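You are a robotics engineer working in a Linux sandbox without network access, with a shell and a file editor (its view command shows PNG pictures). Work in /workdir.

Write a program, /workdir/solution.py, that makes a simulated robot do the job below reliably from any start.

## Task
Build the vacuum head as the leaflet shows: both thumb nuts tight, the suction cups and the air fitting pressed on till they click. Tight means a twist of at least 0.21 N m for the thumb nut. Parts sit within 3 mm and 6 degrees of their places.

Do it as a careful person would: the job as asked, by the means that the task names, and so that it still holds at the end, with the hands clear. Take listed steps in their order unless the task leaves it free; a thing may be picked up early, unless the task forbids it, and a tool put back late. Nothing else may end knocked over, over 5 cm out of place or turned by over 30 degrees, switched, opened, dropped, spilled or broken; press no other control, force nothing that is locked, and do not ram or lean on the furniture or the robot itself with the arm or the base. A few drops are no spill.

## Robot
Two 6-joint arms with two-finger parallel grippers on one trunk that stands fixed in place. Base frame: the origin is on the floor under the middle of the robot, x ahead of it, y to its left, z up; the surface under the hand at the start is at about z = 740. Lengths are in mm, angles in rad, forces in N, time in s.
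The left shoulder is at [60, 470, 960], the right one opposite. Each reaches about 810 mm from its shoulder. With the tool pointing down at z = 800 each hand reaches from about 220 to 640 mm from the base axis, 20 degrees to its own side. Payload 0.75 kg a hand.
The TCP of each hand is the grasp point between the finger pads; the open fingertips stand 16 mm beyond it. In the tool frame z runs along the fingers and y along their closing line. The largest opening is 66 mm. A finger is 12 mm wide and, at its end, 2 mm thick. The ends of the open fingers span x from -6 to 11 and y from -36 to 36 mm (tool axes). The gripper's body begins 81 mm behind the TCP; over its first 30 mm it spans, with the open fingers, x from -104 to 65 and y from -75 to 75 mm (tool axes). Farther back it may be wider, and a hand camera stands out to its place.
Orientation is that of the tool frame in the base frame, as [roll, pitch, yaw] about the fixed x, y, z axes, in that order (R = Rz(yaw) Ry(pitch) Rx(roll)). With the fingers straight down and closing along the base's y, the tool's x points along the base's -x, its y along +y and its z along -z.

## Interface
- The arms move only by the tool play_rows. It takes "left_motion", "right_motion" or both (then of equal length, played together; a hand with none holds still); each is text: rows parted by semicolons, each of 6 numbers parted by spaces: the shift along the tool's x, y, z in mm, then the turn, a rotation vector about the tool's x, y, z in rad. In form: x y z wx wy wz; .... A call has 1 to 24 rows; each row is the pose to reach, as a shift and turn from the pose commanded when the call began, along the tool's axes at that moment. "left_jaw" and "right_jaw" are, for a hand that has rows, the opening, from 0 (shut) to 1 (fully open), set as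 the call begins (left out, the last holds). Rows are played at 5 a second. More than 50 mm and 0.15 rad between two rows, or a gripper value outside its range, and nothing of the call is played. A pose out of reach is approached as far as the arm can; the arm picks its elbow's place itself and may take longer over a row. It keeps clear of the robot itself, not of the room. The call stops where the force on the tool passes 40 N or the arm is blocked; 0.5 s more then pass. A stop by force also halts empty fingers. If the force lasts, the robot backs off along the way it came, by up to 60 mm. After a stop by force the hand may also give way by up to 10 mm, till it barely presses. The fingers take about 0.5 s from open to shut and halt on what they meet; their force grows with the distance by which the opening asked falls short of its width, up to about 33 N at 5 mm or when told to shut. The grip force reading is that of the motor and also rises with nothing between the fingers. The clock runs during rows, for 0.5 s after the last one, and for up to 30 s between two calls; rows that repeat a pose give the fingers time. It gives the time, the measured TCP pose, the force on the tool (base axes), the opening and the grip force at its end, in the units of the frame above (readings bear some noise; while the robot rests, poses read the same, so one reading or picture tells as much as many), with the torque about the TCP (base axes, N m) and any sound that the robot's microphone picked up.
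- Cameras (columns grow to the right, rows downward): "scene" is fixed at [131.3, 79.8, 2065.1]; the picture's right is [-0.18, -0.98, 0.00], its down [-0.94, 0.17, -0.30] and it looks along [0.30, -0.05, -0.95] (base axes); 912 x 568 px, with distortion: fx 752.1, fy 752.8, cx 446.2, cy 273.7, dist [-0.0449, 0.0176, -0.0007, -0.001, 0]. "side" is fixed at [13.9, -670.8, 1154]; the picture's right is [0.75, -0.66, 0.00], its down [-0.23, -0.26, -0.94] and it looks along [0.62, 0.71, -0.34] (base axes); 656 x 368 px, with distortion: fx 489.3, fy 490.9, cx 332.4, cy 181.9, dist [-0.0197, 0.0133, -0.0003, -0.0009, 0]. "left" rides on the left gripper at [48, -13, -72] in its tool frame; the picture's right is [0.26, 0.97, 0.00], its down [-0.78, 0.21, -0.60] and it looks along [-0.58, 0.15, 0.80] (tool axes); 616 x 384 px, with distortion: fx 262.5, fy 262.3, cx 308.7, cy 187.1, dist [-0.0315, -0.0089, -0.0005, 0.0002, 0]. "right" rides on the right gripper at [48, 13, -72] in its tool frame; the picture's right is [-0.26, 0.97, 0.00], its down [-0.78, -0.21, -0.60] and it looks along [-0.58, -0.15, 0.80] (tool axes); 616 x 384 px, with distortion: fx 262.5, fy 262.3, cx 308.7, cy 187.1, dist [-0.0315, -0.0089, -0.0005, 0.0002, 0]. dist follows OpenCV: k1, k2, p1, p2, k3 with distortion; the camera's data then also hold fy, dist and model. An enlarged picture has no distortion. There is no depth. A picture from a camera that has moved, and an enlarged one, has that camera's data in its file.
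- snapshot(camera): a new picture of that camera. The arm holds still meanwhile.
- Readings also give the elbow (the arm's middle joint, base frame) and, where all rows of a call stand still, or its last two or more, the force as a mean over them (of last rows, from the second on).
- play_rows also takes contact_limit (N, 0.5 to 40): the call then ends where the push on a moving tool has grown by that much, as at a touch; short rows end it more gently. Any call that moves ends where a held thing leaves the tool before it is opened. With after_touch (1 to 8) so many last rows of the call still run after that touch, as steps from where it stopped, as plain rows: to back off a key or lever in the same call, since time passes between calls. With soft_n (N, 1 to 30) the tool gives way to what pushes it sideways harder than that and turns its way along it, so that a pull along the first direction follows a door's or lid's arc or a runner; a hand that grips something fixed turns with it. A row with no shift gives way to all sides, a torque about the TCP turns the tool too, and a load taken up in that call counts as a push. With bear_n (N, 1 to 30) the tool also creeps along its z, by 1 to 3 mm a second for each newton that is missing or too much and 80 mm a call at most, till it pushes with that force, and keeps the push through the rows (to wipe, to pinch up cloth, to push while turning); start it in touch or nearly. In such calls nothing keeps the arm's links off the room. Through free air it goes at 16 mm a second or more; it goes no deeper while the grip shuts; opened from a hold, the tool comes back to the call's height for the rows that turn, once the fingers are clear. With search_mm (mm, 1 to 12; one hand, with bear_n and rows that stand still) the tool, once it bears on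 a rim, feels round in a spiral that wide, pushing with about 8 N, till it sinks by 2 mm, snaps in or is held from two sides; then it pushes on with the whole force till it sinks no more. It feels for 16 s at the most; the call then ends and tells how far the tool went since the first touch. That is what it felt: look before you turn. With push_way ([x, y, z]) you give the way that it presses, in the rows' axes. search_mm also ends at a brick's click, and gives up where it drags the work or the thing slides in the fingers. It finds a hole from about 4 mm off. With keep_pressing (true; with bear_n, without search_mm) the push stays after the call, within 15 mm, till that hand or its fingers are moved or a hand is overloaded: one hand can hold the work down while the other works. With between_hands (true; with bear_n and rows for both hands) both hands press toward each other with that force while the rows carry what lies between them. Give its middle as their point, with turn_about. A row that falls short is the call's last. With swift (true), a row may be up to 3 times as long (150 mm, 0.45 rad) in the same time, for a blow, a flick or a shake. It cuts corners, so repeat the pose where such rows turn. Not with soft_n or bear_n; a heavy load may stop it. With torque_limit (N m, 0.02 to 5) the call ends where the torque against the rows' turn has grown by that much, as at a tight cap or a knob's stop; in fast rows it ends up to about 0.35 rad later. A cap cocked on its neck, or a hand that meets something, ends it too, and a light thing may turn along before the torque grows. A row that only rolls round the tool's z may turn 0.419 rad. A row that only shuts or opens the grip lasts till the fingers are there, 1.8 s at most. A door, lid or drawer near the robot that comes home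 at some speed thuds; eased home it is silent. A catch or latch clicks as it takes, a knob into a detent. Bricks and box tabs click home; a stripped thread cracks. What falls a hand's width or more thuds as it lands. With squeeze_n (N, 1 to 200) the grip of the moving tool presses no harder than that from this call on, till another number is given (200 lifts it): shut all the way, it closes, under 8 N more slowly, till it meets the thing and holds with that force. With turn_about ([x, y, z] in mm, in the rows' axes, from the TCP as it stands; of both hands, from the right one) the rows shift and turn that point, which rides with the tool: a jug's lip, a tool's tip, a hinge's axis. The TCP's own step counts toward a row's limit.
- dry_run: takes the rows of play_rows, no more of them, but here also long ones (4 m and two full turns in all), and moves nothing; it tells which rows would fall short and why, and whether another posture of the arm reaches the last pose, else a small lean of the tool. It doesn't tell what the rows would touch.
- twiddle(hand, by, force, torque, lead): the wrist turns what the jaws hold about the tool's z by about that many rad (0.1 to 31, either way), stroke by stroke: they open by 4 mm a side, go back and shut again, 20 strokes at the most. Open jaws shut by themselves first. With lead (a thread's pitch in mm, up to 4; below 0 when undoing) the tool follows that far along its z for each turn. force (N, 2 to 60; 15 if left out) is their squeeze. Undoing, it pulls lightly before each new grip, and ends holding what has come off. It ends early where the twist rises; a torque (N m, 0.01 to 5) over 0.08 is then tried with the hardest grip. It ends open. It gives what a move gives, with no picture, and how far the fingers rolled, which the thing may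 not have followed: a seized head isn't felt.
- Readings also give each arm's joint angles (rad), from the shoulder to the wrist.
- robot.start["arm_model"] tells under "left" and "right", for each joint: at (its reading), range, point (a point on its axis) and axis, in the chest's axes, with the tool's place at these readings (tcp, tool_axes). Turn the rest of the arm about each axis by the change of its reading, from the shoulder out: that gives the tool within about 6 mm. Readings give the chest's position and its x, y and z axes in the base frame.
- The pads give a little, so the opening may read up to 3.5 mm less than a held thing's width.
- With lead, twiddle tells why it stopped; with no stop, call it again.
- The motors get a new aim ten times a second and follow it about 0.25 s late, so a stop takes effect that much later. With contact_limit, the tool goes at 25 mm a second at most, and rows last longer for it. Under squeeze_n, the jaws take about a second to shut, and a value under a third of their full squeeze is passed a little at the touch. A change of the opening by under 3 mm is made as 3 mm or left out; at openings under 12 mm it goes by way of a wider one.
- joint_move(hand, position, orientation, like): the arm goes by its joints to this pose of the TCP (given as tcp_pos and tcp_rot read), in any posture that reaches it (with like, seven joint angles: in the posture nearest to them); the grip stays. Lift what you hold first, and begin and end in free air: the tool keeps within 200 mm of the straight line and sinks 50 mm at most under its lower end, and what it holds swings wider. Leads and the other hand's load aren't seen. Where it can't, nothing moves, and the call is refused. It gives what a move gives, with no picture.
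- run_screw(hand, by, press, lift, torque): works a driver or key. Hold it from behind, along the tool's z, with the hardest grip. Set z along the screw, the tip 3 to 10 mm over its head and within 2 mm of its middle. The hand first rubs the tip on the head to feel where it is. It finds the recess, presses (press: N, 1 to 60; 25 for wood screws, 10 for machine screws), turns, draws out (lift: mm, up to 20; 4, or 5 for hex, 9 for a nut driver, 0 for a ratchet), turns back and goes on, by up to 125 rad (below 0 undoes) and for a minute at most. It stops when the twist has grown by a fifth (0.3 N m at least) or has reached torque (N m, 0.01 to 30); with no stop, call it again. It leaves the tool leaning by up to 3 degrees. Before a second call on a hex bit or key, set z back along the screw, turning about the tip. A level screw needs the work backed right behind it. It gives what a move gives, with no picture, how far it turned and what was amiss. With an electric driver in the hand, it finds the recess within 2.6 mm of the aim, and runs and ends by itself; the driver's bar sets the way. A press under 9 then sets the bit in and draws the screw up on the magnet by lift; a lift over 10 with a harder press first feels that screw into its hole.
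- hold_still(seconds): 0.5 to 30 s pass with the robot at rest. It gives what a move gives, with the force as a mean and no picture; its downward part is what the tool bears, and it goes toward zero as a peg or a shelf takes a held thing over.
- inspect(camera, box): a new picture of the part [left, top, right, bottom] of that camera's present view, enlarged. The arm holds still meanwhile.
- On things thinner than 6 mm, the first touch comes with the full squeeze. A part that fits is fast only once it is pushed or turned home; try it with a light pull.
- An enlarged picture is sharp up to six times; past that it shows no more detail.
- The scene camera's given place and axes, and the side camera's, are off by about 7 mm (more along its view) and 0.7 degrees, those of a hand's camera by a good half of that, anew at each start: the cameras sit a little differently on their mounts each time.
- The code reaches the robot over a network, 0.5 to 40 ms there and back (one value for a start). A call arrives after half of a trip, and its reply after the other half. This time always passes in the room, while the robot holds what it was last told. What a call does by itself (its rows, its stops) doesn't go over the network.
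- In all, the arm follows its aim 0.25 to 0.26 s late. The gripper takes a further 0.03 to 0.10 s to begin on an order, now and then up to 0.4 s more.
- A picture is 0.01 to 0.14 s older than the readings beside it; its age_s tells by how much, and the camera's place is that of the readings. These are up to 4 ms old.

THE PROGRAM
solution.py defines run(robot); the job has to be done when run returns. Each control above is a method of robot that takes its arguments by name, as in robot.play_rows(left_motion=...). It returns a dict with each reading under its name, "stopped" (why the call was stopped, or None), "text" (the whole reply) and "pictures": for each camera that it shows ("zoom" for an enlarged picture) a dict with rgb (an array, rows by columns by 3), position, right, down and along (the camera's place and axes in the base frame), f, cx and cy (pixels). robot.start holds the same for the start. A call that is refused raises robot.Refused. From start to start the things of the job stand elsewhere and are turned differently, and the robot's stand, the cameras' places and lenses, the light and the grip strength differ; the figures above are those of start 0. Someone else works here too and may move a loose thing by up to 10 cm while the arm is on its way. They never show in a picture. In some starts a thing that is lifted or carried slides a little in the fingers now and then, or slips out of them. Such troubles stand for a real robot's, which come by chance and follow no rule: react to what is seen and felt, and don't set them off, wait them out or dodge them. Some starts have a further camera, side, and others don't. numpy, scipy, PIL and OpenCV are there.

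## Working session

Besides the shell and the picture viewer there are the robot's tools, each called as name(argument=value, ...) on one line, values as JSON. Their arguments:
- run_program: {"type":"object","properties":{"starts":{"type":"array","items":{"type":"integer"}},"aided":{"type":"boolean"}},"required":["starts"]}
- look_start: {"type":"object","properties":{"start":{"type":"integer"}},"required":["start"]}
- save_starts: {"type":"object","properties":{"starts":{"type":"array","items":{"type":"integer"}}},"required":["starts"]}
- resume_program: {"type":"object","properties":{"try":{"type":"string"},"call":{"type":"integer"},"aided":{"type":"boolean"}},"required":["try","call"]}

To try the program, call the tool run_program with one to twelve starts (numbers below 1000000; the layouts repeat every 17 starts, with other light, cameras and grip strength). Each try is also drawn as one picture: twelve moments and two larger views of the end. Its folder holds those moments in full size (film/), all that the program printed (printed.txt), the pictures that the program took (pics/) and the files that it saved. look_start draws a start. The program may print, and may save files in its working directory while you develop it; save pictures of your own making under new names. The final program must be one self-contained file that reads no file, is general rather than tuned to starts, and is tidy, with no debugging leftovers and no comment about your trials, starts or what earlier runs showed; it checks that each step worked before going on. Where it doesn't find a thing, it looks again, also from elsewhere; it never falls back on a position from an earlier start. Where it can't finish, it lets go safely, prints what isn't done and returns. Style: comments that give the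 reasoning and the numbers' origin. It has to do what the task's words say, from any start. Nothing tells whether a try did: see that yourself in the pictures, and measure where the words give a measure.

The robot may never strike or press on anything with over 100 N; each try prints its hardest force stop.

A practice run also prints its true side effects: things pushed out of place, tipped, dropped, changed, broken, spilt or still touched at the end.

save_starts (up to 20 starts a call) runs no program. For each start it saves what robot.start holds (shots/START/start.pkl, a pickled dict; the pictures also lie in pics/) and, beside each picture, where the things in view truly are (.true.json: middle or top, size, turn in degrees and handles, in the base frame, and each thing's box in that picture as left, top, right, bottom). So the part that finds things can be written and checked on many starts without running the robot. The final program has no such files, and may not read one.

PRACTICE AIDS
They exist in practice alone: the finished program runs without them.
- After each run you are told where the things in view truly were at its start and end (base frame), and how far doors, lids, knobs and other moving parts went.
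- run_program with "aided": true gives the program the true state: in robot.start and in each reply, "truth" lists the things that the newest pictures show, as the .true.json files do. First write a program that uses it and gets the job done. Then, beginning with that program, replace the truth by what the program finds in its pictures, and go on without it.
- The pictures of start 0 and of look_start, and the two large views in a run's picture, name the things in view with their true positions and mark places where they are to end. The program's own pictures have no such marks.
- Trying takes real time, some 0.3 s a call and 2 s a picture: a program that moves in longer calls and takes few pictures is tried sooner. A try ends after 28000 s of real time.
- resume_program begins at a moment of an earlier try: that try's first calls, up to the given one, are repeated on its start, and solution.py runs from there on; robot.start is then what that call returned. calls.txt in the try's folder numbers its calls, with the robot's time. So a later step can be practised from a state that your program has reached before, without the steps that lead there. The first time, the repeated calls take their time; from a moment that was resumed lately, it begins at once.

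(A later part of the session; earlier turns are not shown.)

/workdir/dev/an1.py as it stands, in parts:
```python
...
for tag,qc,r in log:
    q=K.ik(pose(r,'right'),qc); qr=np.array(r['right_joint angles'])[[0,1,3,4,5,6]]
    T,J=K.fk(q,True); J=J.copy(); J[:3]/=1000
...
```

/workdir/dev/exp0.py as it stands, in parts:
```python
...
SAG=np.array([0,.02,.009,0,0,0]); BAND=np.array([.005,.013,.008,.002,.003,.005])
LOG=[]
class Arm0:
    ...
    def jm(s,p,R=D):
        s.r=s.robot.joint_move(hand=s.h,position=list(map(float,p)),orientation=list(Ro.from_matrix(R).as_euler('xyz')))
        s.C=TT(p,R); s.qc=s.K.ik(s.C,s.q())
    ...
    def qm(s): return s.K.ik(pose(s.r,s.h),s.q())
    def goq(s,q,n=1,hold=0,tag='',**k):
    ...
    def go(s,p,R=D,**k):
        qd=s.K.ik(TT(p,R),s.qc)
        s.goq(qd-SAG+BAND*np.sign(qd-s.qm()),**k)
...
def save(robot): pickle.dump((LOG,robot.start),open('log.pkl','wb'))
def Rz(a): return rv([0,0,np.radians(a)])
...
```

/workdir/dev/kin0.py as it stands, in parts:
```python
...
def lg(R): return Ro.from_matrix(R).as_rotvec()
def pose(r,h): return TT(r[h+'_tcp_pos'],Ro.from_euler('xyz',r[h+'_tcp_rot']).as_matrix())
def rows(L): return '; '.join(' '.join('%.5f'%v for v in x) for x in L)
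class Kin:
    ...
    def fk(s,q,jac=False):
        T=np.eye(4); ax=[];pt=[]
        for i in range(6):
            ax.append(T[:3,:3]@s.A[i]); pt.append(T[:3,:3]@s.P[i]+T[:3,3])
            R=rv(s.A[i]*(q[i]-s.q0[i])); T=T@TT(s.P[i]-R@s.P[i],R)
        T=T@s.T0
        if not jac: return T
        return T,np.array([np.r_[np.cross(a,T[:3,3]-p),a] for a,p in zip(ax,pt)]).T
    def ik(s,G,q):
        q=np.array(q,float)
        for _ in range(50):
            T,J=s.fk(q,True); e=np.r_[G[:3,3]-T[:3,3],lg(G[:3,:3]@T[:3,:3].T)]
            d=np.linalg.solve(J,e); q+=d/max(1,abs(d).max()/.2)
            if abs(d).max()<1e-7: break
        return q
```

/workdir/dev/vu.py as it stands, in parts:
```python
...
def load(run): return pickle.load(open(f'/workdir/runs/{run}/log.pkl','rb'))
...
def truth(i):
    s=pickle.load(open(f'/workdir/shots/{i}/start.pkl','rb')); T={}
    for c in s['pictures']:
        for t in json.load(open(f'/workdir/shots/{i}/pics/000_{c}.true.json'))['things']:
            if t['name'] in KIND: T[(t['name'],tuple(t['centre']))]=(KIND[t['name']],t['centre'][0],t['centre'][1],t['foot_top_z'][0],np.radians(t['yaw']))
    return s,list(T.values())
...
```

```bash
cd /workdir; cat dev/c_fit.py dev/d_find.py
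```

```text
# ---------------------------------------------------------------- fitting shapes to a picture

class Thing:
    """Something with a pose: a part, a finger, a camera."""

    def __init__(self, kind, T, shape=None):
        self.kind, self.pose, self.shape = kind, T, shape or SHAPES.get(kind)
        self.support = 0.0   # share of its visible edges that the last picture bore out
        self.edge_count = 0  # and their number

    @property
    def place(self):
        return self.pose[:3, 3]


def spread(shift, turn_degrees):
    """Six standard deviations from a shift and a turn, each one number or three."""
    return np.r_[np.broadcast_to(shift, 3), np.broadcast_to(turn_degrees, 3) * DEG]


class Tie:
    """What is known before the picture: `thing` lies at `offset` from `base` (None: the base frame),
    within `sigma` in the axes of `base`."""

    def __init__(self, thing, base, sigma, offset=None):
        self.thing, self.base, self.sigma = thing, base, sigma
        if offset is None:
            offset = inverse(base.pose) @ thing.pose if base else thing.pose.copy()
        self.offset = offset


class Edges:
    """The edge points of the things that a camera should see, and the edges that its picture has near them."""

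    def __init__(self, picture, camera, things, screens, spacing):
        self.picture, self.camera, self.things = picture, camera, things
        eye = camera.place
        parts = []
        for i, thing in enumerate(things):
            step = spacing * max(norm(apply(thing.pose, thing.shape.middle) - eye) - 20, 40) / picture.f
            points, tangents, numbers = thing.shape.edges(apply(inverse(thing.pose), eye), step)
            parts.append((points, tangents, numbers + 1000 * i, np.full(len(points), i)))
        self.points, self.tangents, self.curve, self.owner = (np.concatenate(p) for p in zip(*parts))
        self.project()
        self.keep(picture.inside(self.pixels, 4) & (self.depth > 20))
        hidden = np.zeros(len(self.points), bool)
        for thing, grow in [(t, -0.25) for t in things] + [(t, 0.6) for t in screens]:
            back = inverse(thing.pose)
            hidden |= thing.shape.hides(apply(back, self.world), apply(back, eye), grow)
        self.keep(~hidden)
        # Two edges side by side within 2.5 px blur into one that belongs to neither.
        a, b = cKDTree(self.pixels).query_pairs(2.5, output_type="ndarray").T
        offset = self.pixels[a] - self.pixels[b]
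        across = np.abs((offset * self.normals[a]).sum(1))
        twin = (self.curve[a] != self.curve[b]) & (np.abs((self.normals[a] * self.normals[b]).sum(1)) > 0.9) & (across > 0.5)
        self.keep(~np.isin(np.arange(len(self.points)), np.r_[a[twin], b[twin]]))

    def keep(self, chosen):
        for name in ("points", "tangents", "curve", "owner", "world", "pixels", "normals", "depth"):
            setattr(self, name, getattr(self, name)[chosen])

    def project(self):
        poses = np.array([t.pose for t in self.things])[self.owner]
        self.world = np.einsum("nij,nj->ni", poses[:, :3, :3], self.points) + poses[:, :3, 3]
        back = inverse(self.camera.pose)
        seen = apply(back, self.world)
        self.depth, self.pixels = seen[:, 2], self.picture.project(seen)
        ahead = self.picture.project(apply(back, self.world + 0.01 * np.einsum("nij,nj->ni", poses[:, :3, :3], self.tangents)))
        along = (ahead - self.pixels) / (np.linalg.norm(ahead - self.pixels, axis=1, keepdims=True) + 1e-9)
        self.normals = np.c_[-along[:, 1], along[:, 0]]

    def search(self, reach):
        """Across each edge point, find the colour step that is both strong and near."""
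        t = np.arange(-reach - 3, reach + 3.01, 0.5)
        across = self.pixels[:, None] + t[:, None] * self.normals[:, None]
        along = np.c_[self.normals[:, 1], -self.normals[:, 0]][:, None]
        profile = sum(cv2.remap(self.picture.rgb, (across + s * along).astype(np.float32), None, cv2.INTER_LINEAR,
                                borderMode=cv2.BORDER_REPLICATE) for s in (-1.2, 0, 1.2)) / 3
        slope = np.linalg.norm(gaussian_filter1d(profile, 1.6, axis=1, order=1), axis=2) * 2
        strength = slope / (gaussian_filter1d(profile.mean(2), 3, axis=1) + 60)
        peak = (slope > np.roll(slope, 1, 1)) & (slope >= np.roll(slope, -1, 1)) & (np.abs(t) <= reach)
        score = np.where(peak & (slope > 4), np.sqrt(strength) * np.exp(-(t / reach) ** 2), 0)
        rows, best = np.arange(len(score)), score.argmax(1)
        before, at, after = (slope[rows, np.clip(best + k, 0, len(t) - 1)] for k in (-1, 0, 1))
        fine = t[best] + 0.25 * (before - after) / np.minimum(before - 2 * at + after, -1e-6)
        self.found = self.pixels + fine[:, None] * self.normals
        self.trust = np.where(score.max(1) > 0, np.clip(strength[rows, best] / 0.08, 0.1, 1), 0)

    def misses(self):
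        return ((self.found - self.pixels) * self.normals).sum(1)


def pixel_rows(picture, camera, world, normals, origins):
    """How far image points move along `normals` for a nudge of their thing, and for a nudge of the camera."""
    seen = apply(inverse(camera.pose), world)
    scaled = normals * np.diag(picture.K)[:2]
    pull = np.c_[scaled, -(scaled * seen[:, :2]).sum(1) / seen[:, 2]] / seen[:, 2:] @ camera.pose[:3, :3].T
    return np.c_[pull, np.cross(world - origins, pull)], -np.c_[pull, np.cross(world - camera.place, pull)]


def adjust(picture, camera, ties, owners, world, normals, misses, weights):
    """One Gauss-Newton step on the poses of all tied things. Returns their covariance."""
    free = list(dict.fromkeys(tie.thing for tie in ties))
    at = {thing: slice(6 * i, 6 * i + 6) for i, thing in enumerate(free)}
    rows = np.zeros((len(world), 6 * len(free)))
    for thing, mine in owners:
        own, cameras = pixel_rows(picture, camera, world[mine], normals[mine], thing.place)
        for part, values in ((thing, own), (camera, cameras)):
            if part in at:
                rows[mine, at[part]] = values
    matrix, side = rows.T @ (rows * weights[:, None]), rows.T @ (weights * misses)
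    for tie in ties:
        frame = tie.base.pose if tie.base else np.eye(4)
        scale = np.kron(np.eye(2), frame[:3, :3].T) / tie.sigma[:, None]
        block = np.zeros((6, 6 * len(free)))
        block[:, at[tie.thing]] = scale
        if tie.base in at:
            carry = np.eye(6)
            carry[:3, 3:] = -skew(tie.thing.place - tie.base.place)
            block[:, at[tie.base]] = -scale @ carry
        matrix += block.T @ block
        side += block.T @ scale @ difference(frame @ tie.offset, tie.thing.pose)
    covariance = np.linalg.inv(matrix)
    step = covariance @ side
    for thing in free:
        thing.pose = nudged(thing.pose, step[at[thing]])
        thing.doubt = np.sqrt(np.diag(covariance)[at[thing]])


def fit_edges(picture, camera, things, ties, screens=(), reaches=(6, 4, 2.5, 2)):
    """Move the tied poses till the things' edges lie on the picture's, searching ever closer (px)."""
    for thing in things:
        thing.support, thing.edge_count = 0.0, 0
    for reach in reaches:
        edges = Edges(picture, camera, things, screens, 2.5)
        if len(edges.points) < 10:
            return None
        edges.search(reach)
        owners = [(thing, edges.owner == i) for i, thing in enumerate(things)]
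        for _ in range(3):
            # Neighbouring points share their errors (0.5 px of blur, 0.1 mm of shape), hence the factor 2.
            sigma = np.hypot(0.5, 0.1 * picture.f / edges.depth)
            misses = edges.misses()
            weights = edges.trust / (1 + (misses / np.maximum(sigma, 0.3 * reach)) ** 2) ** 2 / (2 * sigma) ** 2
            adjust(picture, camera, ties, owners, edges.world, edges.normals, misses, weights)
            edges.project()
    good = (edges.trust > 0) & (np.abs(edges.misses()) < 2 * sigma)
    for thing, mine in owners:
        thing.edge_count = int(good[mine].sum())
        thing.support = thing.edge_count / max(1, int(mine.sum()))
    return edges


# ---------------------------------------------------------------- finding things by colour

def colour_maps(picture, camera_pose):
    """For each colour of the parts, a mask of the picture. Colours are taken against the bench's own,
    which cancels the light and the camera's cast; the limits lie midway between the parts' colours."""
    x, y = np.meshgrid(np.arange(250, 650, 8.0), np.arange(-450, 450, 8.0))
    seen = apply(inverse(camera_pose), np.c_[x.ravel(), y.ravel(), np.full(x.size, TABLE_Z)])
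    pixels = picture.project(seen)
    pixels = pixels[picture.inside(pixels) & (seen[:, 2] > 20)].astype(int)
    smooth = cv2.GaussianBlur(np.clip(picture.rgb, 0, 255), (0, 0), 0.8) + 10
    samples = smooth[pixels[:, 1], pixels[:, 0]] if len(pixels) > 50 else smooth[::8, ::8].reshape(-1, 3)
    samples = samples[samples.mean(1) > 0.6 * np.percentile(samples.mean(1), 75)]  # not the black fingers
    warmth = samples[:, 0] / samples[:, 2]
    bench = np.median(samples[warmth >= np.percentile(warmth, 30)], 0)  # nor the white and grey parts
    level = np.log(smooth / bench)
    r, b, v = level[..., 0] - level[..., 1], level[..., 2] - level[..., 1], level[..., 1]
    neutral = (b - r > 0.13) & (b - r < 0.7) & (b > 0.03)
    return {"bench": (np.abs(r) < 0.1) & (np.abs(b - r) <= 0.13) & (v > -1.0),
            "green": (r < -0.1) & (b < -0.15),
            "blue": b - r >= 0.7,
            "red": (r > 0.22) & (b > -0.15),
            "brass": (r > 0.03) & (b < -0.2),
            "orange": (r > 0.2) & (b < -0.15) & (b > -2.2 * r),
            "pale": neutral & (v > -0.75),
            "grey": neutral & (v > -1.1) & (v < 0.25),
            "dark": (v < -0.3) & (b - r > 0.03) & (b - r < 0.7)}


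def draw(image, picture, to_camera, shape, value, origin=(0, 0)):
    """Fill the shape's silhouette."""
    for corners, _ in shape.solids:
        seen = apply(to_camera, corners)
        if seen[:, 2].min() > 5:
            pixels = np.clip(picture.project(seen) - origin, -2e4, 2e4)
            cv2.fillConvexPoly(image, cv2.convexHull(np.round(pixels * 16).astype(np.int32)), value, cv2.LINE_8, 4)


def silhouettes(picture, camera_pose, things):
    """For each pixel, the number (from 1) of the thing that it shows. Of two, the higher one is in front."""
    labels = np.zeros((picture.height, picture.width), np.uint8)
    for i in np.argsort([apply(t.pose, t.shape.middle)[2] for t in things]):
        draw(labels, picture, inverse(camera_pose) @ things[i].pose, things[i].shape, int(i) + 1)
    return labels


def shift_scores(labels, number, colour, blind, reach):
    """How well one silhouette, shifted by up to `reach` px, is filled with its colour and rimmed by
    another: 1 at best. Returns the scores and the silhouette's middle, or None if too little shows."""
    inner = (labels == number) & ~blind
    rim = (cv2.dilate(inner.astype(np.uint8), np.ones((9, 9), np.uint8)) > 0) & (labels == 0) & ~blind
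    if inner.sum() < 25 or rim.sum() < 25:
        return None
    x, y, w, h = cv2.boundingRect((inner | rim).astype(np.uint8))
    template = (inner / inner.sum() - rim / rim.sum())[y:y + h, x:x + w].astype(np.float32)
    evidence = np.pad(np.where(blind, 0.5, colour).astype(np.float32), reach, constant_values=0.5)
    scores = cv2.matchTemplate(evidence[y:y + h + 2 * reach, x:x + w + 2 * reach], template, cv2.TM_CCORR)
    return scores, np.argwhere(inner).mean(0)[::-1]


def align_roughly(picture, camera, things, screens, ties, turn_degrees):
    """Turn the camera, by up to so many degrees, till the silhouettes meet their colours, then fit all
    tied poses to where each is found. Returns each thing's score; those out of view have none."""
    colours = colour_maps(picture, camera.pose)
    labels = silhouettes(picture, camera.pose, things)
    blind = silhouettes(picture, camera.pose, screens) > 0 if screens else np.zeros(labels.shape, bool)
    reach = int(1.8 * picture.f * turn_degrees * DEG) + 14
    steps = np.arange(-turn_degrees, turn_degrees + 0.01, 0.75) * DEG
    turns = np.stack(np.meshgrid(steps, steps, steps), -1).reshape(-1, 3)
    total, views = -0.3 * np.linalg.norm(turns, axis=1) / DEG / max(turn_degrees, 3), {}
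    for number, thing in enumerate(things, 1):
        found = shift_scores(labels, number, colours[thing.shape.colour], blind, reach)
        if found:
            scores, middle = found
            ray = picture.rays(middle)
            depth = max(40, apply(inverse(camera.pose) @ thing.pose, thing.shape.middle)[2])
            slack = int(min(14, 3 + 7 * picture.f / depth))  # the camera's place is off by some 7 mm as well
            shifts = np.clip(np.round(picture.project((ray + np.cross(turns, ray)) * 100) - middle), -reach, reach).astype(int) + reach
            eased = 0.7 * cv2.dilate(scores, np.ones((2 * slack + 1,) * 2)) + 0.3 * cv2.dilate(scores, np.ones((5, 5)))
            total = total + np.maximum(eased[shifts[:, 1], shifts[:, 0]], 0.2)
            views[thing] = scores, middle, depth, slack, shifts
    result, sightings = {}, []
    for thing, (scores, middle, depth, slack, shifts) in views.items():
        low = np.maximum(shifts[total.argmax()] - slack, 0)
        _, result[thing], _, peak = cv2.minMaxLoc(scores[low[1]:low[1] + 2 * slack + 1, low[0]:low[0] + 2 * slack + 1])
        if result[thing] > 0.35:
            point = apply(inverse(thing.pose) @ camera.pose, picture.rays(middle) * depth)
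            sightings.append((thing, point, middle + low + peak - reach, 1.5 + 0.02 * thing.shape.radius * picture.f / depth))
    for _ in range(4 if sightings else 0):
        world = np.repeat([apply(thing.pose, point) for thing, point, _, _ in sightings], 2, 0)
        misses = (np.array([s[2] for s in sightings]) - picture.project(apply(inverse(camera.pose), world[::2]))).ravel()
        owners = [(s[0], np.arange(len(world)) // 2 == i) for i, s in enumerate(sightings)]
        adjust(picture, camera, ties, owners, world, np.tile(np.eye(2), (len(sightings), 1)), misses,
               np.repeat([s[3] ** -2.0 for s in sightings], 2))
    return result


# The part of the bench where things are looked for: all that the arms reach, and 10 cm more.
SEARCH_X, SEARCH_Y, CELL = (200, 790), (-560, 560), 2.0
TOPS = {"flange": FLANGE_TOP, "block": BLOCK_HEIGHT, "keeper": KEEPER_HEIGHT, "holder": 20.0, "nut": 12.0, "cup": 16.0}


def from_above(picture, camera_pose, mask, z, unseen=0.0):
    """A mask of the picture laid out on the level plane at height z; rows run along y, columns along x."""
    x, y = np.meshgrid(np.arange(*SEARCH_X, CELL), np.arange(*SEARCH_Y, CELL))
    seen = apply(inverse(camera_pose), np.stack([x, y, np.full(x.shape, z)], -1))
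    pixels = np.where(seen[..., 2:] > 20, picture.project(seen), -9).astype(np.float32)
    return cv2.remap(mask.astype(np.float32), pixels, None, cv2.INTER_LINEAR, borderValue=unseen)


def footprint(shape, yaw, half, grow=0):
    """The shape seen from straight above, in cells, grown by so many of them."""
    image = np.zeros((2 * half + 1,) * 2, np.uint8)
    for corners, _ in shape.solids:
        cells = (corners @ rot((0, 0, yaw)).T)[:, :2] / CELL + half
        cv2.fillConvexPoly(image, cv2.convexHull(np.round(cells * 16).astype(np.int32)), 1, cv2.LINE_8, 4)
    return cv2.dilate(image, cv2.getStructuringElement(cv2.MORPH_ELLIPSE, (2 * grow + 1,) * 2)).astype(np.float32)


def find_on_bench(picture, camera_pose, colours, kind, count):
    """The likeliest places of a kind of part, as (score, pose): its outline filled with its colour, with
    bench all round it. The leaflet's drawings have paper round them and so don't count."""
    shape = SHAPES[kind]
    own = from_above(picture, camera_pose, colours[shape.colour], TABLE_Z + TOPS[kind], 0.3)
    bench = from_above(picture, camera_pose, colours["bench"], TABLE_Z + TOPS[kind], 0.5)
    half = int(shape.radius / CELL) + 9
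    best, best_yaw = np.full(own.shape, -9, np.float32), np.zeros(own.shape)
    for yaw in np.arange(-math.pi, 0, 3 * DEG) if shape.radius > 20 else [0.0]:
        inner, near, far = (footprint(shape, yaw, half, grow) for grow in (0, 2, 7))
        ring = (far - near) / (far - near).sum()
        score = cv2.filter2D(own, -1, inner / inner.sum() - ring) * cv2.filter2D(bench, -1, ring)
        best_yaw[score > best] = yaw
        best = np.maximum(best, score)
    found = []
    for _ in range(count):
        _, score, _, (column, row) = cv2.minMaxLoc(best)
        found.append((score, flat_pose(SEARCH_X[0] + column * CELL, SEARCH_Y[0] + row * CELL, TABLE_Z, best_yaw[row, column])))
        cv2.circle(best, (column, row), int(min(1.6 * shape.radius, 90) / CELL), -9, -1)
    return found
```

```bash
cd /workdir; cat dev/kin0.py dev/exp0.py dev/vu.py
```

```text
import numpy as np, time, pickle
from scipy.spatial.transform import Rotation as Ro
np.set_printoptions(precision=2,suppress=True,linewidth=200)
def TT(p,R):
    T=np.eye(4); T[:3,:3]=R; T[:3,3]=p; return T
def rv(w): return Ro.from_rotvec(w).as_matrix()
def lg(R): return Ro.from_matrix(R).as_rotvec()
def pose(r,h): return TT(r[h+'_tcp_pos'],Ro.from_euler('xyz',r[h+'_tcp_rot']).as_matrix())
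def rows(L): return '; '.join(' '.join('%.5f'%v for v in x) for x in L)
class Kin:
    def __init__(s,start,h):
        m=start['arm_model'][h]; k=[0,1,3,4,5,6]
        C=TT([0,0,960.],np.eye(3))
        s.q0=np.array(m['at'])[k]; s.P=np.array(m['point'])[k]+C[:3,3]; s.A=np.array(m['axis'])[k]; s.A/=np.linalg.norm(s.A,axis=1)[:,None]
        s.T0=C@TT(m['tcp'],Ro.from_matrix(np.array(m['tool_axes']).T).as_matrix())
    def fk(s,q,jac=False):
        T=np.eye(4); ax=[];pt=[]
        for i in range(6):
            ax.append(T[:3,:3]@s.A[i]); pt.append(T[:3,:3]@s.P[i]+T[:3,3])
            R=rv(s.A[i]*(q[i]-s.q0[i])); T=T@TT(s.P[i]-R@s.P[i],R)
        T=T@s.T0
        if not jac: return T
        return T,np.array([np.r_[np.cross(a,T[:3,3]-p),a] for a,p in zip(ax,pt)]).T
    def ik(s,G,q):
        q=np.array(q,float)
        for _ in range(50):
            T,J=s.fk(q,True); e=np.r_[G[:3,3]-T[:3,3],lg(G[:3,:3]@T[:3,:3].T)]
            d=np.linalg.solve(J,e); q+=d/max(1,abs(d).max()/.2)
            if abs(d).max()<1e-7: break
        return q
D=np.diag([-1.,1,-1])
SAG=np.array([0,.02,.009,0,0,0]); BAND=np.array([.005,.013,.008,.002,.003,.005])
LOG=[]
class Arm0:
    def __init__(s,robot,h):
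        s.robot=robot; s.h=h; s.K=Kin(robot.start,h); s.r=robot.start
        s.C=pose(s.r,h); s.C[:3,:3]=D; s.qc=s.K.ik(s.C,s.K.q0)
    def jm(s,p,R=D):
        s.r=s.robot.joint_move(hand=s.h,position=list(map(float,p)),orientation=list(Ro.from_matrix(R).as_euler('xyz')))
        s.C=TT(p,R); s.qc=s.K.ik(s.C,s.q())
    def q(s): return np.array(s.r[s.h+'_joint angles'])[[0,1,3,4,5,6]]
    def qm(s): return s.K.ik(pose(s.r,s.h),s.q())
    def goq(s,q,n=1,hold=0,tag='',**k):
        L=[]; X=np.linalg.inv(s.C)@s.K.fk(q)
        n=max(n,int(np.linalg.norm(X[:3,3])/30)+1,int(np.linalg.norm(lg(X[:3,:3]))/.12)+1)
        for i in range(n):
            X=np.linalg.inv(s.C)@s.K.fk(s.qc+(q-s.qc)*(i+1)/n); L.append(np.r_[X[:3,3],lg(X[:3,:3])])
        L+=[L[-1]]*hold
        if 'jaw' in k: k[s.h+'_jaw']=k.pop('jaw')
        s.r=s.robot.play_rows(**{s.h+'_motion':rows(L)},**k)
        s.qc=q.copy(); s.C=s.K.fk(q)
        LOG.append(dict(tag=tag,h=s.h,qc=q.copy(),r=dict(s.r)))
        if s.r['stopped']: print(s.r['stopped'])
    def go(s,p,R=D,**k):
        qd=s.K.ik(TT(p,R),s.qc)
        s.goq(qd-SAG+BAND*np.sign(qd-s.qm()),**k)
    def pic(s,tag,box=None,cam=None):
        cam=cam or s.h
        r=s.robot.inspect(camera=cam,box=box) if box else s.robot.snapshot(camera=cam)
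        LOG.append(dict(tag=tag,h=s.h,qc=s.qc.copy(),r=dict(s.r),pic=list(r['pictures'].values())[0]))
def save(robot): pickle.dump((LOG,robot.start),open('log.pkl','wb'))
def Rz(a): return rv([0,0,np.radians(a)])
def Ry(a): return rv([0,np.radians(a),0])
import pickle,cv2,numpy as np
def load(run): return pickle.load(open(f'/workdir/runs/{run}/log.pkl','rb'))
def mont(ims,n,fn='/workdir/m1.png',w=None):
    if w: ims=[cv2.resize(i,(w,int(i.shape[0]*w/i.shape[1])),interpolation=cv2.INTER_AREA) for i in ims]
    H=max(i.shape[0] for i in ims); W=max(i.shape[1] for i in ims)
    out=np.zeros((H*((len(ims)+n-1)//n),W*n,3),np.uint8)
    for k,i in enumerate(ims): out[k//n*H:k//n*H+i.shape[0],k%n*W:k%n*W+i.shape[1]]=i
    cv2.imwrite(fn,out[...,::-1])
def overlay(pic,edges,s=2,crop=None):
    im=cv2.resize(np.clip(pic.rgb,0,255).astype(np.uint8),None,fx=s,fy=s,interpolation=cv2.INTER_CUBIC)
    if edges is not None:
        m=edges.misses()
        for p,t,e in zip(edges.pixels,edges.trust,m):
            c=(255,0,255) if t==0 else (0,255,0) if abs(e)<1 else (255,255,0)
            cv2.circle(im,tuple(np.round(((p+.5)*s-.5)*16).astype(int)),12,c,-1,cv2.LINE_AA,4)
    if crop: im=im[crop[1]*s:crop[3]*s,crop[0]*s:crop[2]*s]
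    return im
def lib(*names):
    src=''.join(open(f'/workdir/dev/{n}.py').read() for n in names)
    g={}; exec(compile(src,'lib','exec'),g); return g
import json
KIND={'flange plate':'flange','guide block':'block','keeper plate':'keeper','brass plunger':'plunger','suction cup':'cup','thumb nut':'nut','air fitting':'fitting','plunger holder':'holder'}
def truth(i):
    s=pickle.load(open(f'/workdir/shots/{i}/start.pkl','rb')); T={}
    for c in s['pictures']:
        for t in json.load(open(f'/workdir/shots/{i}/pics/000_{c}.true.json'))['things']:
            if t['name'] in KIND: T[(t['name'],tuple(t['centre']))]=(KIND[t['name']],t['centre'][0],t['centre'][1],t['foot_top_z'][0],np.radians(t['yaw']))
    return s,list(T.values())
CAL=[2,5,7,10,13,16,21,28]
def true_things(i,g):
    s,T=truth(i)
    if not any(t[0]=='holder' for t in T):
        pl=[t for t in T if t[0] in('plunger','fitting')]; T.append(('holder',np.mean([t[1] for t in pl]),np.mean([t[2] for t in pl]),740,pl[0][4]))
    return [g['Thing'](t[0],g['flat_pose'](*t[1:])) for t in T]
```

View /workdir/start0/pics/000_scene.png

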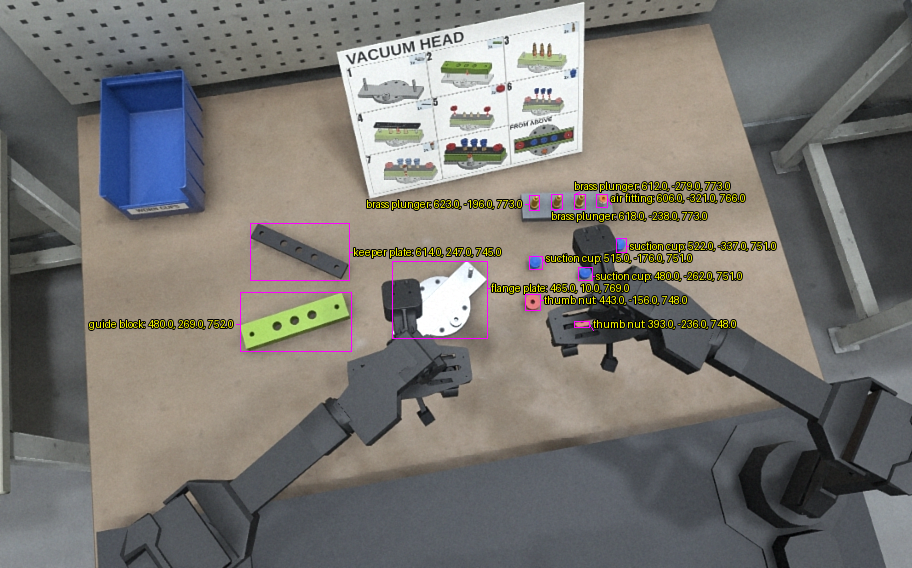

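```bash
cd /workdir; ls runs; cat > /tmp/a.py <<'E'
import sys; sys.path.insert(0,'/workdir/dev')
from vu import *
import math
for i in range(17):
    s,T=truth(i)
    out=[]
    for k in ('flange','block','keeper','plunger','fitting','nut','cup'):
        L=[]
        for t in T:
            if t[0]==k:
                sy=470 if k in('block','keeper') else -470
                d=math.hypot(t[1]-60,t[2]-sy); a=math.degrees(math.atan2(t[2]-sy,t[1]-60))
                rel=(math.degrees(t[4])-a+90)%180-90
                L.append('%d'%d+('/%d'%rel if k in('block','keeper','flange') else ''))
        out.append(k[:2]+' '+','.join(L))
    print(i,' '.join(out))
E
python3 /tmp/a.py; cat dev/t10.py; cat solution.py | tail -30
```

```text
002_start0
003_start10
004_start10
005_start1
006_start1
008_start10
008_start13
008_start16
008_start2
008_start21
008_start28
008_start5
008_start7
0 fl 628/75 bl 465/-55 ke 597/76 pl 626,604,584 fi 565 nu 495,406 cu 541,468,480
1 fl 684/28 bl 433/-64 ke 579/-41 pl 626,609,594 fi 582 nu 449,361 cu 513,432,420
2 fl 685/77 bl 374/-69 ke 550/-36 pl 562,557,555 fi 557 nu 464,496 cu 468,661,582
3 fl 679/48 bl 428/-23 ke 573/-72 pl 565,548,535 fi 523 nu 484,414 cu 536,411,479
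4 fl 667/50 bl 414/-60 ke 569/-56 pl 646,616,586 fi 558 nu 485,399 cu 515,473,437
5 fl 669/64 bl 386/-11 ke 538/85 pl 588,574,564 fi 556 nu 493,448 cu 474,623,527
6 fl 665/43 bl 481/-20 ke 599/-69 pl 603,585,570 fi 557 nu 484,408 cu 449,448,540
7 fl 654/65 bl 461/-47 ke 523/-70 pl 581,572,565 fi 560 nu 503,594 cu 452,485,411
8 fl 675/54 bl 427/-78 ke 550/86 pl 628,614,603 fi 594 nu 584,382 cu 544,462,502
9 fl 670/24 bl 426/-71 ke 525/-78 pl 605,598,595 fi 594 nu 490,402 cu 472,473,470
10 fl 671/10 bl 385/-55 ke 633/-89 pl 561,554,551 fi 551 nu 597,390 cu 438,479,482
11 fl 679/69 bl 381/-76 ke 536/-68 pl 606,597,589 fi 586 nu 431,395 cu 501,528,416
12 fl 647/52 bl 461/-50 ke 563/-51 pl 589,569,554 fi 541 nu 602,468 cu 539,409,385
13 fl 655/37 bl 439/-67 ke 491/-81 pl 634,604,574 fi 546 nu 502,362 cu 471,513,439
14 fl 647/63 bl 465/-70 ke 589/-36 pl 596,585,577 fi 571 nu 482,403 cu 514,454,455
15 fl 620/62 bl 447/-74 ke 543/-86 pl 559,551,545 fi 542 nu 434,494 cu 545,622,503
16 fl 616/56 bl 491/-77 ke 664/-74 pl 592,577,564 fi 555 nu 495,410 cu 493,447,358
import sys,time; sys.path.insert(0,'dev')
from vu import *; G=lib('a_geom','b_shapes','c_fit','d_find'); globals().update(G)
np.set_printoptions(precision=1,suppress=True,linewidth=200)
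MM=pickle.load(open('dev/mounts.pkl','rb')); OUT={}; ims=[]
for i in CAL:
    L,st=load(f'008_start{i}'); P=[l for l in L if 'pic' in l]
    th=true_things(i,G); hol=[t for t in th if t.kind=='holder'][0]
    def ties(s): return [Tie(t,hol,spread((.4,.4,.02),(.3,.3,.1))) if t.kind in('plunger','fitting') else Tie(t,None,spread((s,s,.02),(.01,.01,5 if t.kind=='nut' else s/2))) for t in th]
    pic=Picture(P[0]['pic']); cam=Thing('cam',pic.pose); tt=[Tie(cam,None,spread(15,1))]+ties(.4)
    align_roughly(pic,cam,th,[],tt,2); fit_edges(pic,cam,th,tt)
    for h in('left','right'):
        M0,M=MM[i,h]; E=np.eye(4); OUT[i,h]=[]
        for k,l in enumerate([l for l in P if l['tag']=='view' and l['h']==h]):
            pic=Picture(l['pic']); Tr=pic.pose@inverse(M0); cam=Thing('cam',Tr@M); t0=time.time()
            fing=[Thing('finger',Tr@pose((0,s*33,0)),FINGERS[s]) for s in(-1,1)]
            tt=[Tie(cam,None,spread(8,4))]+ties(.3)
            sc=align_roughly(pic,cam,th,fing,tt,9)
            fing=[Thing('finger',cam.pose@inverse(M)@pose((0,s*33,0)),FINGERS[s]) for s in(-1,1)]
            e=fit_edges(pic,cam,th,tt,fing,reaches=(8,6,4,2.5,2))
            Tt=cam.pose@inverse(M); d=difference(Tt,Tr); OUT[i,h].append((Tr,Tt,l['r'][h+'_joint angles'],cam.doubt))
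            if i in(2,21): print(i,h,k,d[:3],d[3:]/DEG,'doubt',cam.doubt[:3],cam.doubt[3:]/DEG,' '.join('%s%.1f/%.1f'%(t.kind[0],v,t.support) for t,v in sc.items() if v<.5 or t.support<.7),'%.1fs'%(time.time()-t0))
            if i==21 and k in(0,2,4): ims.append(overlay(pic,e,1))
    OUT[i,'st']={k:v for k,v in st.items() if k!='pictures'}
pickle.dump(OUT,open('dev/views.pkl','wb')); mont(ims,3)
            X=np.linalg.inv(s.C)@s.K.fk(s.qc+(q-s.qc)*(i+1)/n); L.append(np.r_[X[:3,3],lg(X[:3,:3])])
        L+=[L[-1]]*hold
        if 'jaw' in k: k[s.h+'_jaw']=k.pop('jaw')
        s.r=s.robot.play_rows(**{s.h+'_motion':rows(L)},**k)
        s.qc=q.copy(); s.C=s.K.fk(q)
        LOG.append(dict(tag=tag,h=s.h,qc=q.copy(),r=dict(s.r)))
        if s.r['stopped']: print(s.r['stopped'])
    def go(s,p,R=D,**k):
        qd=s.K.ik(TT(p,R),s.qc)
        s.goq(qd-SAG+BAND*np.sign(qd-s.qm()),**k)
    def pic(s,tag,box=None,cam=None):
        cam=cam or s.h
        r=s.robot.inspect(camera=cam,box=box) if box else s.robot.snapshot(camera=cam)
        LOG.append(dict(tag=tag,h=s.h,qc=s.qc.copy(),r=dict(s.r),pic=list(r['pictures'].values())[0]))
def save(robot): pickle.dump((LOG,robot.start),open('log.pkl','wb'))
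def Rz(a): return rv([0,0,np.radians(a)])
def Ry(a): return rv([0,np.radians(a),0])
def run(robot):
    L=Arm0(robot,'left'); R=Arm0(robot,'right')
    L.jm([300,620,980]); R.jm([300,-620,980])
    L.pic('scene',cam='scene')
    rng=np.random.default_rng(int(abs(robot.start['left_tcp_pos'][0])*10))
    for A,s in ((L,1),(R,-1)):
        A.go([300,s*330,880],Rz(0)@D)
        for j in (.6,.3,1):
            A.goq(A.qc,hold=4,jaw=j); A.pic('fing'); A.pic('fingz',box=[170,70,450,244])
        for p,yaw,lean in (([330,s*200,900],-s*20,0),([430,s*240,860],-s*80,0),([560,s*260,870],-s*22,-12),([430,s*60,870],-s*50,-5),([320,0,860],-s*60,0),([320,0,860],s*30,0),([400,s*200,850],s*80,0)):
            A.go(p,Rz(yaw)@Ry(lean)@D,hold=1); A.pic('view')
        A.go([300,s*400,950]); A.go([300,s*620,980])
    save(robot)
```

```bash
cd /workdir; cat > /tmp/e.py <<'E'
def run(robot):
    L=Arm0(robot,'left'); A=Arm0(robot,'right')
    L.jm([300,620,980]); 
    A.go([300,-100,900],Rz(60)@D); A.go([290,-60,850],Rz(60)@D,hold=3)
    q0=A.qm()
    # ramps: all joints together, 1.5 mrad steps
    qc=A.qc.copy()
    for sgn,n in ((1,30),(-1,40),(1,30)):
        for i in range(n):
            qc=qc+sgn*.0012; A.goq(qc,tag='ramp')
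    for i in range(5): A.goq(qc,tag='rest')
    # degauss
    rng=np.random.default_rng(1)
    for k in range(14):
        qd=q0+rng.normal(size=6)*.004
        X=[]
        amps=np.linspace(1.35,.75,12)
        for i,a in enumerate(amps):
            x=np.linalg.inv(A.C)@A.K.fk(qd-SAG+BAND*a*(-1)**i); X+= [np.r_[x[:3,3],lg(x[:3,:3])]]*2
        x=np.linalg.inv(A.C)@A.K.fk(qd-SAG); X[-1]=np.r_[x[:3,3],lg(x[:3,:3])]
        A.r=robot.play_rows(right_motion=rows(X)); A.qc=qd-SAG; A.C=A.K.fk(A.qc)
        LOG.append(dict(tag='deg',h='right',qc=A.qc.copy(),r=dict(A.r)))
    # touch the table
    A.go([290,-60,775],Rz(60)@D,hold=2,jaw=0)
    def show(t): print(t,A.r['clock'],np.array(A.r['right_tcp_pos']),np.array(A.r['right_force']),A.r['stopped'],'| cmd',A.C[:3,3])
    show('above')
    A.r=robot.play_rows(right_motion=rows([[0,0,5*i,0,0,0] for i in range(1,10)]),contact_limit=5); show('touch'); print(A.r['text'])
    for i in range(2):
        A.r=robot.play_rows(right_motion=rows([[0,0,0,0,0,0]]*2)); show('zero')
    for i in range(8):
        A.r=robot.play_rows(right_motion=rows([[0,0,-4,0,0,0]]*2)); show('up4')
    A.r=robot.play_rows(right_motion=rows([[0,0,5*i,0,0,0] for i in range(1,10)]),contact_limit=15); show('touch15')
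    for i in range(8):
        A.r=robot.play_rows(right_motion=rows([[0,0,-4,0,0,0]]*2)); show('up4')
    A.r=robot.play_rows(right_motion=rows([[0,0,0,0,0,0]]*12),bear_n=10); show('bear'); print(A.r['text'])
    for i in range(2):
        A.r=robot.play_rows(right_motion=rows([[0,0,0,0,0,0]]*2)); show('zero')
    for i in range(8):
        A.r=robot.play_rows(right_motion=rows([[0,0,-4,0,0,0]]*2)); show('up4')
    for i in range(16):
        A.r=robot.play_rows(right_motion=rows([[0,0,4,0,0,0]]*3)); show('down4')
    save(robot)
E
cat dev/kin0.py dev/exp0.py /tmp/e.py > solution.py
```

```text
(no output)
```

run_program(starts=[1])

```text
start 1: the program ran to its end; ended at 207 s after 170 calls; force stops 1, the hardest at 40 N; side effects: none; picture: runs/009_start1/film.png
truly, at the start (base frame, mm): flange plate middle [552.0, 6.0, 769.0], turned -107.0 degrees; guide block middle [403.0, 205.0, 752.0], turned -102.0 degrees; keeper plate middle [592.0, 239.0, 745.0], turned -65.0 degrees; brass plunger middle [623.0, -195.0, 773.0], turned -90.0 degrees; brass plunger middle [623.0, -237.0, 773.0], turned -90.0 degrees; brass plunger middle [623.0, -279.0, 773.0], turned -90.0 degrees; suction cup middle [463.0, -151.0, 751.0], turned -93.0 degrees; suction cup middle [432.0, -249.0, 751.0], turned -58.0 degrees; suction cup middle [449.0, -310.0, 751.0], turned -120.0 degrees; thumb nut middle [338.0, -117.0, 748.0], turned -109.0 degrees; thumb nut middle [316.0, -215.0, 748.0], turned -96.0 degrees; air fitting middle [623.0, -321.0, 766.0], turned -90.0 degrees; plunger holder middle [623.0, -258.0, 750.0], turned -90.0 degrees
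truly, at the end (base frame, mm): flange plate middle [552.0, 6.0, 769.0], turned -107.0 degrees; guide block middle [403.0, 205.0, 752.0], turned -102.0 degrees; keeper plate middle [592.0, 239.0, 745.0], turned -65.0 degrees; brass plunger middle [623.0, -195.0, 773.0], turned -90.0 degrees; brass plunger middle [623.0, -237.0, 773.0], turned -90.0 degrees; brass plunger middle [623.0, -279.0, 773.0], turned -90.0 degrees; suction cup middle [463.0, -151.0, 751.0], turned -93.0 degrees; suction cup middle [432.0, -249.0, 751.0], turned -58.0 degrees; suction cup middle [449.0, -310.0, 751.0], turned -120.0 degrees; thumb nut middle [338.0, -117.0, 748.0], turned -109.0 degrees; thumb nut middle [316.0, -215.0, 748.0], turned -96.0 degrees; air fitting middle [623.0, -321.0, 766.0], turned -90.0 degrees; plunger holder middle [623.0, -258.0, 750.0], turned -90.0 degrees
59.9, 1148.9]
right joints allow a turn about the tool's z of: [2.967, -2.967]
chest position: [-0.3, 0.1, 959.9]
chest axes: [[1.0, 0.0, 0.0002], [0.0, 1.0, 0.0001], [-0.0002, -0.0001, 1.0]]
zero 181.9 [290.6 -58.9 756.8] [-4.4 -9.9 16.8] None | cmd [289.32 -57.03 778.54]
zero 182.9 [290.6 -58.9 756.8] [ -4.6 -10.3  16.8] None | cmd [289.32 -57.03 778.54]
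up4 183.8 [290.5 -58.9 756.8] [-4.  -6.2 10.3] None | cmd [289.32 -57.03 778.54]
up4 184.7 [290.5 -58.9 756.9] [-2.6 -3.7  6. ] None | cmd [289.32 -57.03 778.54]
up4 185.6 [290.4 -58.9 756.9] [0.4 0.5 0.7] None | cmd [289.32 -57.03 778.54]
up4 186.5 [289.3 -61.  757. ] [-0.2  1.  -1.7] None | cmd [289.32 -57.03 778.54]
up4 187.4 [288.6 -62.4 757.3] [ 1.5  1.8 -0.7] None | cmd [289.32 -57.03 778.54]
up4 188.3 [288.9 -62.2 762.2] [ 0.5  2.  -1.6] None | cmd [289.32 -57.03 778.54]
up4 189.2 [288.7 -62.5 765.1] [ 0.8  1.6 -1.8] None | cmd [289.32 -57.03 778.54]
up4 190.1 [288.6 -62.7 768.9] [ 0.9  1.2 -1.4] None | cmd [289.32 -57.03 778.54]
down4 191.2 [289.2 -61.5 769.2] [ 2.   1.4 -0.9] None | cmd [289.32 -57.03 778.54]
down4 192.3 [290.1 -60.4 769.3] [-0.2 -1.3 -0.1] None | cmd [289.32 -57.03 778.54]
down4 193.4 [290.7 -59.3 769.1] [-0.8 -1.9  1.5] None | cmd [289.32 -57.03 778.54]
down4 194.5 [290.8 -58.7 765.4] [-0.3 -0.9  0.6] None | cmd [289.32 -57.03 778.54]
down4 195.7 [291.  -58.4 761.8] [-0.5 -1.   2. ] None | cmd [289.32 -57.03 778.54]
down4 196.8 [290.9 -58.6 757.6] [-1.2 -1.1  1. ] None | cmd [289.32 -57.03 778.54]
down4 197.9 [291.  -58.5 757. ] [-0.9 -2.7  9.6] None | cmd [289.32 -57.03 778.54]
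down4 199.0 [291.1 -58.5 756.9] [-5.4 -7.9 15.4] None | cmd [289.32 -57.03 778.54]
down4 200.1 [291.1 -58.4 756.9] [ -6.6 -12.2  23.8] None | cmd [289.32 -57.03 778.54]
down4 201.2 [291.2 -58.4 756.8] [ -8.2 -13.9  28.6] None | cmd [289.32 -57.03 778.54]
down4 202.3 [291.2 -58.4 756.8] [-10.  -18.7  33.5] None | cmd [289.32 -57.03 778.54]
down4 203.1 [293.3 -58.5 757.2] [ 0.7  1.5 -1.2] stopped in row 2 (right hand): the force on the tool passed its limit at 40 N (the readings are from after the stop); the commanded pose is now the measured one | cmd [289.32 -57.03 778.54]
down4 204.2 [293.  -57.7 757.1] [ 0.1 -1.2  1.6] None | cmd [289.32 -57.03 778.54]
down4 205.3 [293.1 -57.6 756.9] [-4.1 -5.9 10.1] None | cmd [289.32 -57.03 778.54]
down4 206.4 [293.1 -57.6 756.9] [-5.2 -9.  15.8] None | cmd [289.32 -57.03 778.54]
down4 207.5 [293.2 -57.5 756.8] [ -5.9 -12.8  23.5] None | cmd [289.32 -57.03 778.54]
```

```bash
cd /workdir; head -c 4500 runs/009_start1/printed.txt; cat > /tmp/a.py <<'E'
import sys; sys.path.insert(0,'/workdir/dev')
from vu import *; exec(open('/workdir/dev/kin0.py').read())
L,st=load('009_start1'); K=Kin(st,'right')
import matplotlib; matplotlib.use('Agg'); import matplotlib.pyplot as plt
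R=[l for l in L if l['tag'] in('ramp','rest')]
qc=np.array([l['qc'] for l in R]); qm=np.array([K.ik(pose(l['r'],'right'),l['qc']) for l in R])
qj=np.array([np.array(l['r']['right_joint angles'])[[0,1,3,4,5,6]] for l in R])
f,a=plt.subplots(2,3,figsize=(15,8))
for j in range(6):
    a.flat[j].plot((qc[:,j]-qc[0,j])*1e3,(qm[:,j]-qc[0,j])*1e3,'.-'); a.flat[j].plot((qc[:,j]-qc[0,j])*1e3,(qj[:,j]-qc[0,j])*1e3,'.'); a.flat[j].grid()
plt.tight_layout(); plt.savefig('/workdir/m1.png',dpi=80)
D=[l for l in L if l['tag']=='deg']
print(np.array([(K.ik(pose(l['r'],'right'),l['qc'])-l['qc'])*1e3 for l in D]))
E
python3 /tmp/a.py
```

```text
above 157.1 [291.5 -58.8 783.5] [1.1 0.9 0.5] None | cmd [289.32 -57.03 778.54]
touch 159.1 [290.3 -60.2 757. ] [0.4 1.2 3.4] stopped in row 7 (right hand): the force on the tool changed by as much as was asked; the commanded pose now lies on the row's line, as far along as the tool got | cmd [289.32 -57.03 778.54]
clock: 159.1
left_tcp_pos: [297.5, 618.8, 975.3]
left_tcp_rot: [-3.133, -0.01, 3.138]
left_force: [0.1, -0.2, 0.1]
left_ft_torque: [0.02, -0.01, 0.01]
left_width: 65.9
left_gripper_force: 0.1
left_joint angles: [-0.56, -0.206, 0.0, 2.084, 0.002, 1.278, -0.564]
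left_elbow: [58.0, 468.9, 1266.1]
right_tcp_pos: [290.3, -60.2, 757.0]
right_tcp_rot: [-3.14, 0.0, -2.093]
right_force: [0.4, 1.2, 3.4]
right_ft_torque: [-0.04, 0.06, 0.01]
right_width: 0.0
right_gripper_force: 25.9
right_joint angles: [1.059, 0.709, 0.0, 1.56, -0.002, 0.874, 0.01]
right_elbow: [178.0, -259.8, 1149.1]
right joints allow a turn about the tool's z of: [2.967, -2.967]
chest position: [-0.2, 0.2, 959.9]
chest axes: [[1.0, 0.0, 0.0001], [0.0, 1.0, 0.0], [-0.0001, 0.0, 1.0]]
stopped in row 7 (right hand): the force on the tool changed by as much as was asked; the commanded pose now lies on the row's line, as far along as the tool got
zero 160.0 [290.3 -60.2 757. ] [0.2 0.7 2.5] None | cmd [289.32 -57.03 778.54]
zero 160.9 [290.3 -60.2 757. ] [0.2 0.9 2.4] None | cmd [289.32 -57.03 778.54]
up4 161.8 [290.2 -60.7 756.8] [ 1.9  2.  -1.3] None | cmd [289.32 -57.03 778.54]
up4 162.7 [289.3 -62.2 757.4] [ 0.2  2.1 -1.9] None | cmd [289.32 -57.03 778.54]
up4 163.6 [289.2 -62.3 761.1] [ 1.3  1.8 -1.8] None | cmd [289.32 -57.03 778.54]
up4 164.5 [289.3 -62.5 764.4] [ 1.3  2.  -2.4] None | cmd [289.32 -57.03 778.54]
up4 165.4 [289.2 -62.7 769.1] [ 0.5  1.3 -1.9] None | cmd [289.32 -57.03 778.54]
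up4 166.4 [289.6 -61.8 774.6] [ 1.6  2.7 -1.6] None | cmd [289.32 -57.03 778.54]
up4 167.3 [289.4 -62.3 777.8] [ 1.7  1.6 -1.1] None | cmd [289.32 -57.03 778.54]
up4 168.2 [288.9 -63.  781.3] [ 0.7  0.9 -0.7] None | cmd [289.32 -57.03 778.54]
touch15 170.9 [290.8 -58.3 757. ] [0.  0.8 3.3] stopped in row 9 (right hand): the force on the tool changed by as much as was asked; the commanded pose now lies on the row's line, as far along as the tool got | cmd [289.32 -57.03 778.54]
up4 171.8 [289.7 -59.7 757. ] [ 1.2  1.3 -1.1] None | cmd [289.32 -57.03 778.54]
up4 172.7 [288.3 -62.9 757.6] [ 0.2  1.5 -1.7] None | cmd [289.32 -57.03 778.54]
up4 173.6 [288.5 -62.6 761.2] [ 0.6  1.3 -1.4] None | cmd [289.32 -57.03 778.54]
up4 174.5 [288.6 -63.  764.6] [ 0.   2.  -1.8] None | cmd [289.32 -57.03 778.54]
up4 175.4 [288.4 -63.  768.7] [ 0.4  1.7 -2.5] None | cmd [289.32 -57.03 778.54]
up4 176.3 [288.5 -63.2 772.2] [ 1.5  2.3 -1.4] None | cmd [289.32 -57.03 778.54]
up4 177.2 [288.  -63.5 774.8] [ 0.5  0.3 -1.7] None | cmd [289.32 -57.03 778.54]
up4 178.1 [288.  -63.6 779.5] [ 0.5  1.6 -1.9] None | cmd [289.32 -57.03 778.54]
bear 181.0 [290.6 -58.9 756.8] [ -5.2 -10.1  16.7] None | cmd [289.32 -57.03 778.54]
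clock: 181.0
left_tcp_pos: [297.5, 618.8, 975.3]
left_tcp_rot: [-3.133, -0.01, 3.138]
left_force: [-0.1, -0.6, -0.7]
left_mean force: [-0.15, -0.25, -0.02]
left_ft_torque: [-0.01, 0.0, 0.0]
left_width: 65.9
left_gripper_force: 0.1
left_joint angles: [-0.56, -0.206, 0.0, 2.084, 0.002, 1.278, -0.564]
left_elbow: [58.1, 468.2, 1265.9]
right_tcp_pos: [290.6, -58.9, 756.8]
right_tcp_rot: [-3.14, 0.005, -2.093]
right_force: [-5.2, -10.1, 16.7]
right_mean force: [-1.33, -3.02, 4.68]
right_ft_torque: [-0.21, 0.16, 0.01]
right_width: 0.0
right_gripper_force: 26.4
right_joint angles: [1.059, 0.709, 0.0, 1.56, -0.002, 0.869, 0.012]
right_elbow: [178.1, -259.9, 1148.9]
right joints allow a turn about the tool's z of: [2.967, -2.967]
chest position: [-0.3, 0.1, 959.9]
chest axes: [[1.0, 0.0, 0.0002], [0.0, 1.0, 0.0001], [-0.0002, -0.0001, 1.0]]
zero 181.9 [290.6 -58.9 756.8] [-4.4 -9.9 16.8] None | cmd [289.32 -57.03 778.54]
zero 182.9 [290.6 -58.9 756.8] [ -4.6 -10.3  16.8] None | cmd [289.32 -57.03 778.54]
up4 183.8 [290.5 -58.9 756.8] [-4.  -6.2 10.3] None | cmd [289.32 -57.03 778.54]
up4 184.7 [290.5 -58.9 756.9] [-2.6 -3.7  6. ] None | cmd [289.32 -57.03 778.54]
up4 185.6 [290.4 -58.9 756.9] [0.4 0.5 0.7] None | cmd [289.32 -57.03 778.54]
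up4 186.5 [289.3 -61.  757. ] [-0.2  1.  -1.7] None | cmd [289.32 -57.03 778.54]
up4 187.4 [288.6 -62.4 757.3] [ 1.5  1.8 -0.7] None | cmd [289.32 -57.03 778.54]
up4 188.3 [288.9 -62.2 762.2] [ 0.5  2.  -1.6] None | cmd [289.32 -57.03 778.5Traceback (most recent call last):
  File "/tmp/a.py", line 4, in <module>
    import matplotlib; matplotlib.use('Agg'); import matplotlib.pyplot as plt
    ^^^^^^^^^^^^^^^^^
ModuleNotFoundError: No module named 'matplotlib'
```

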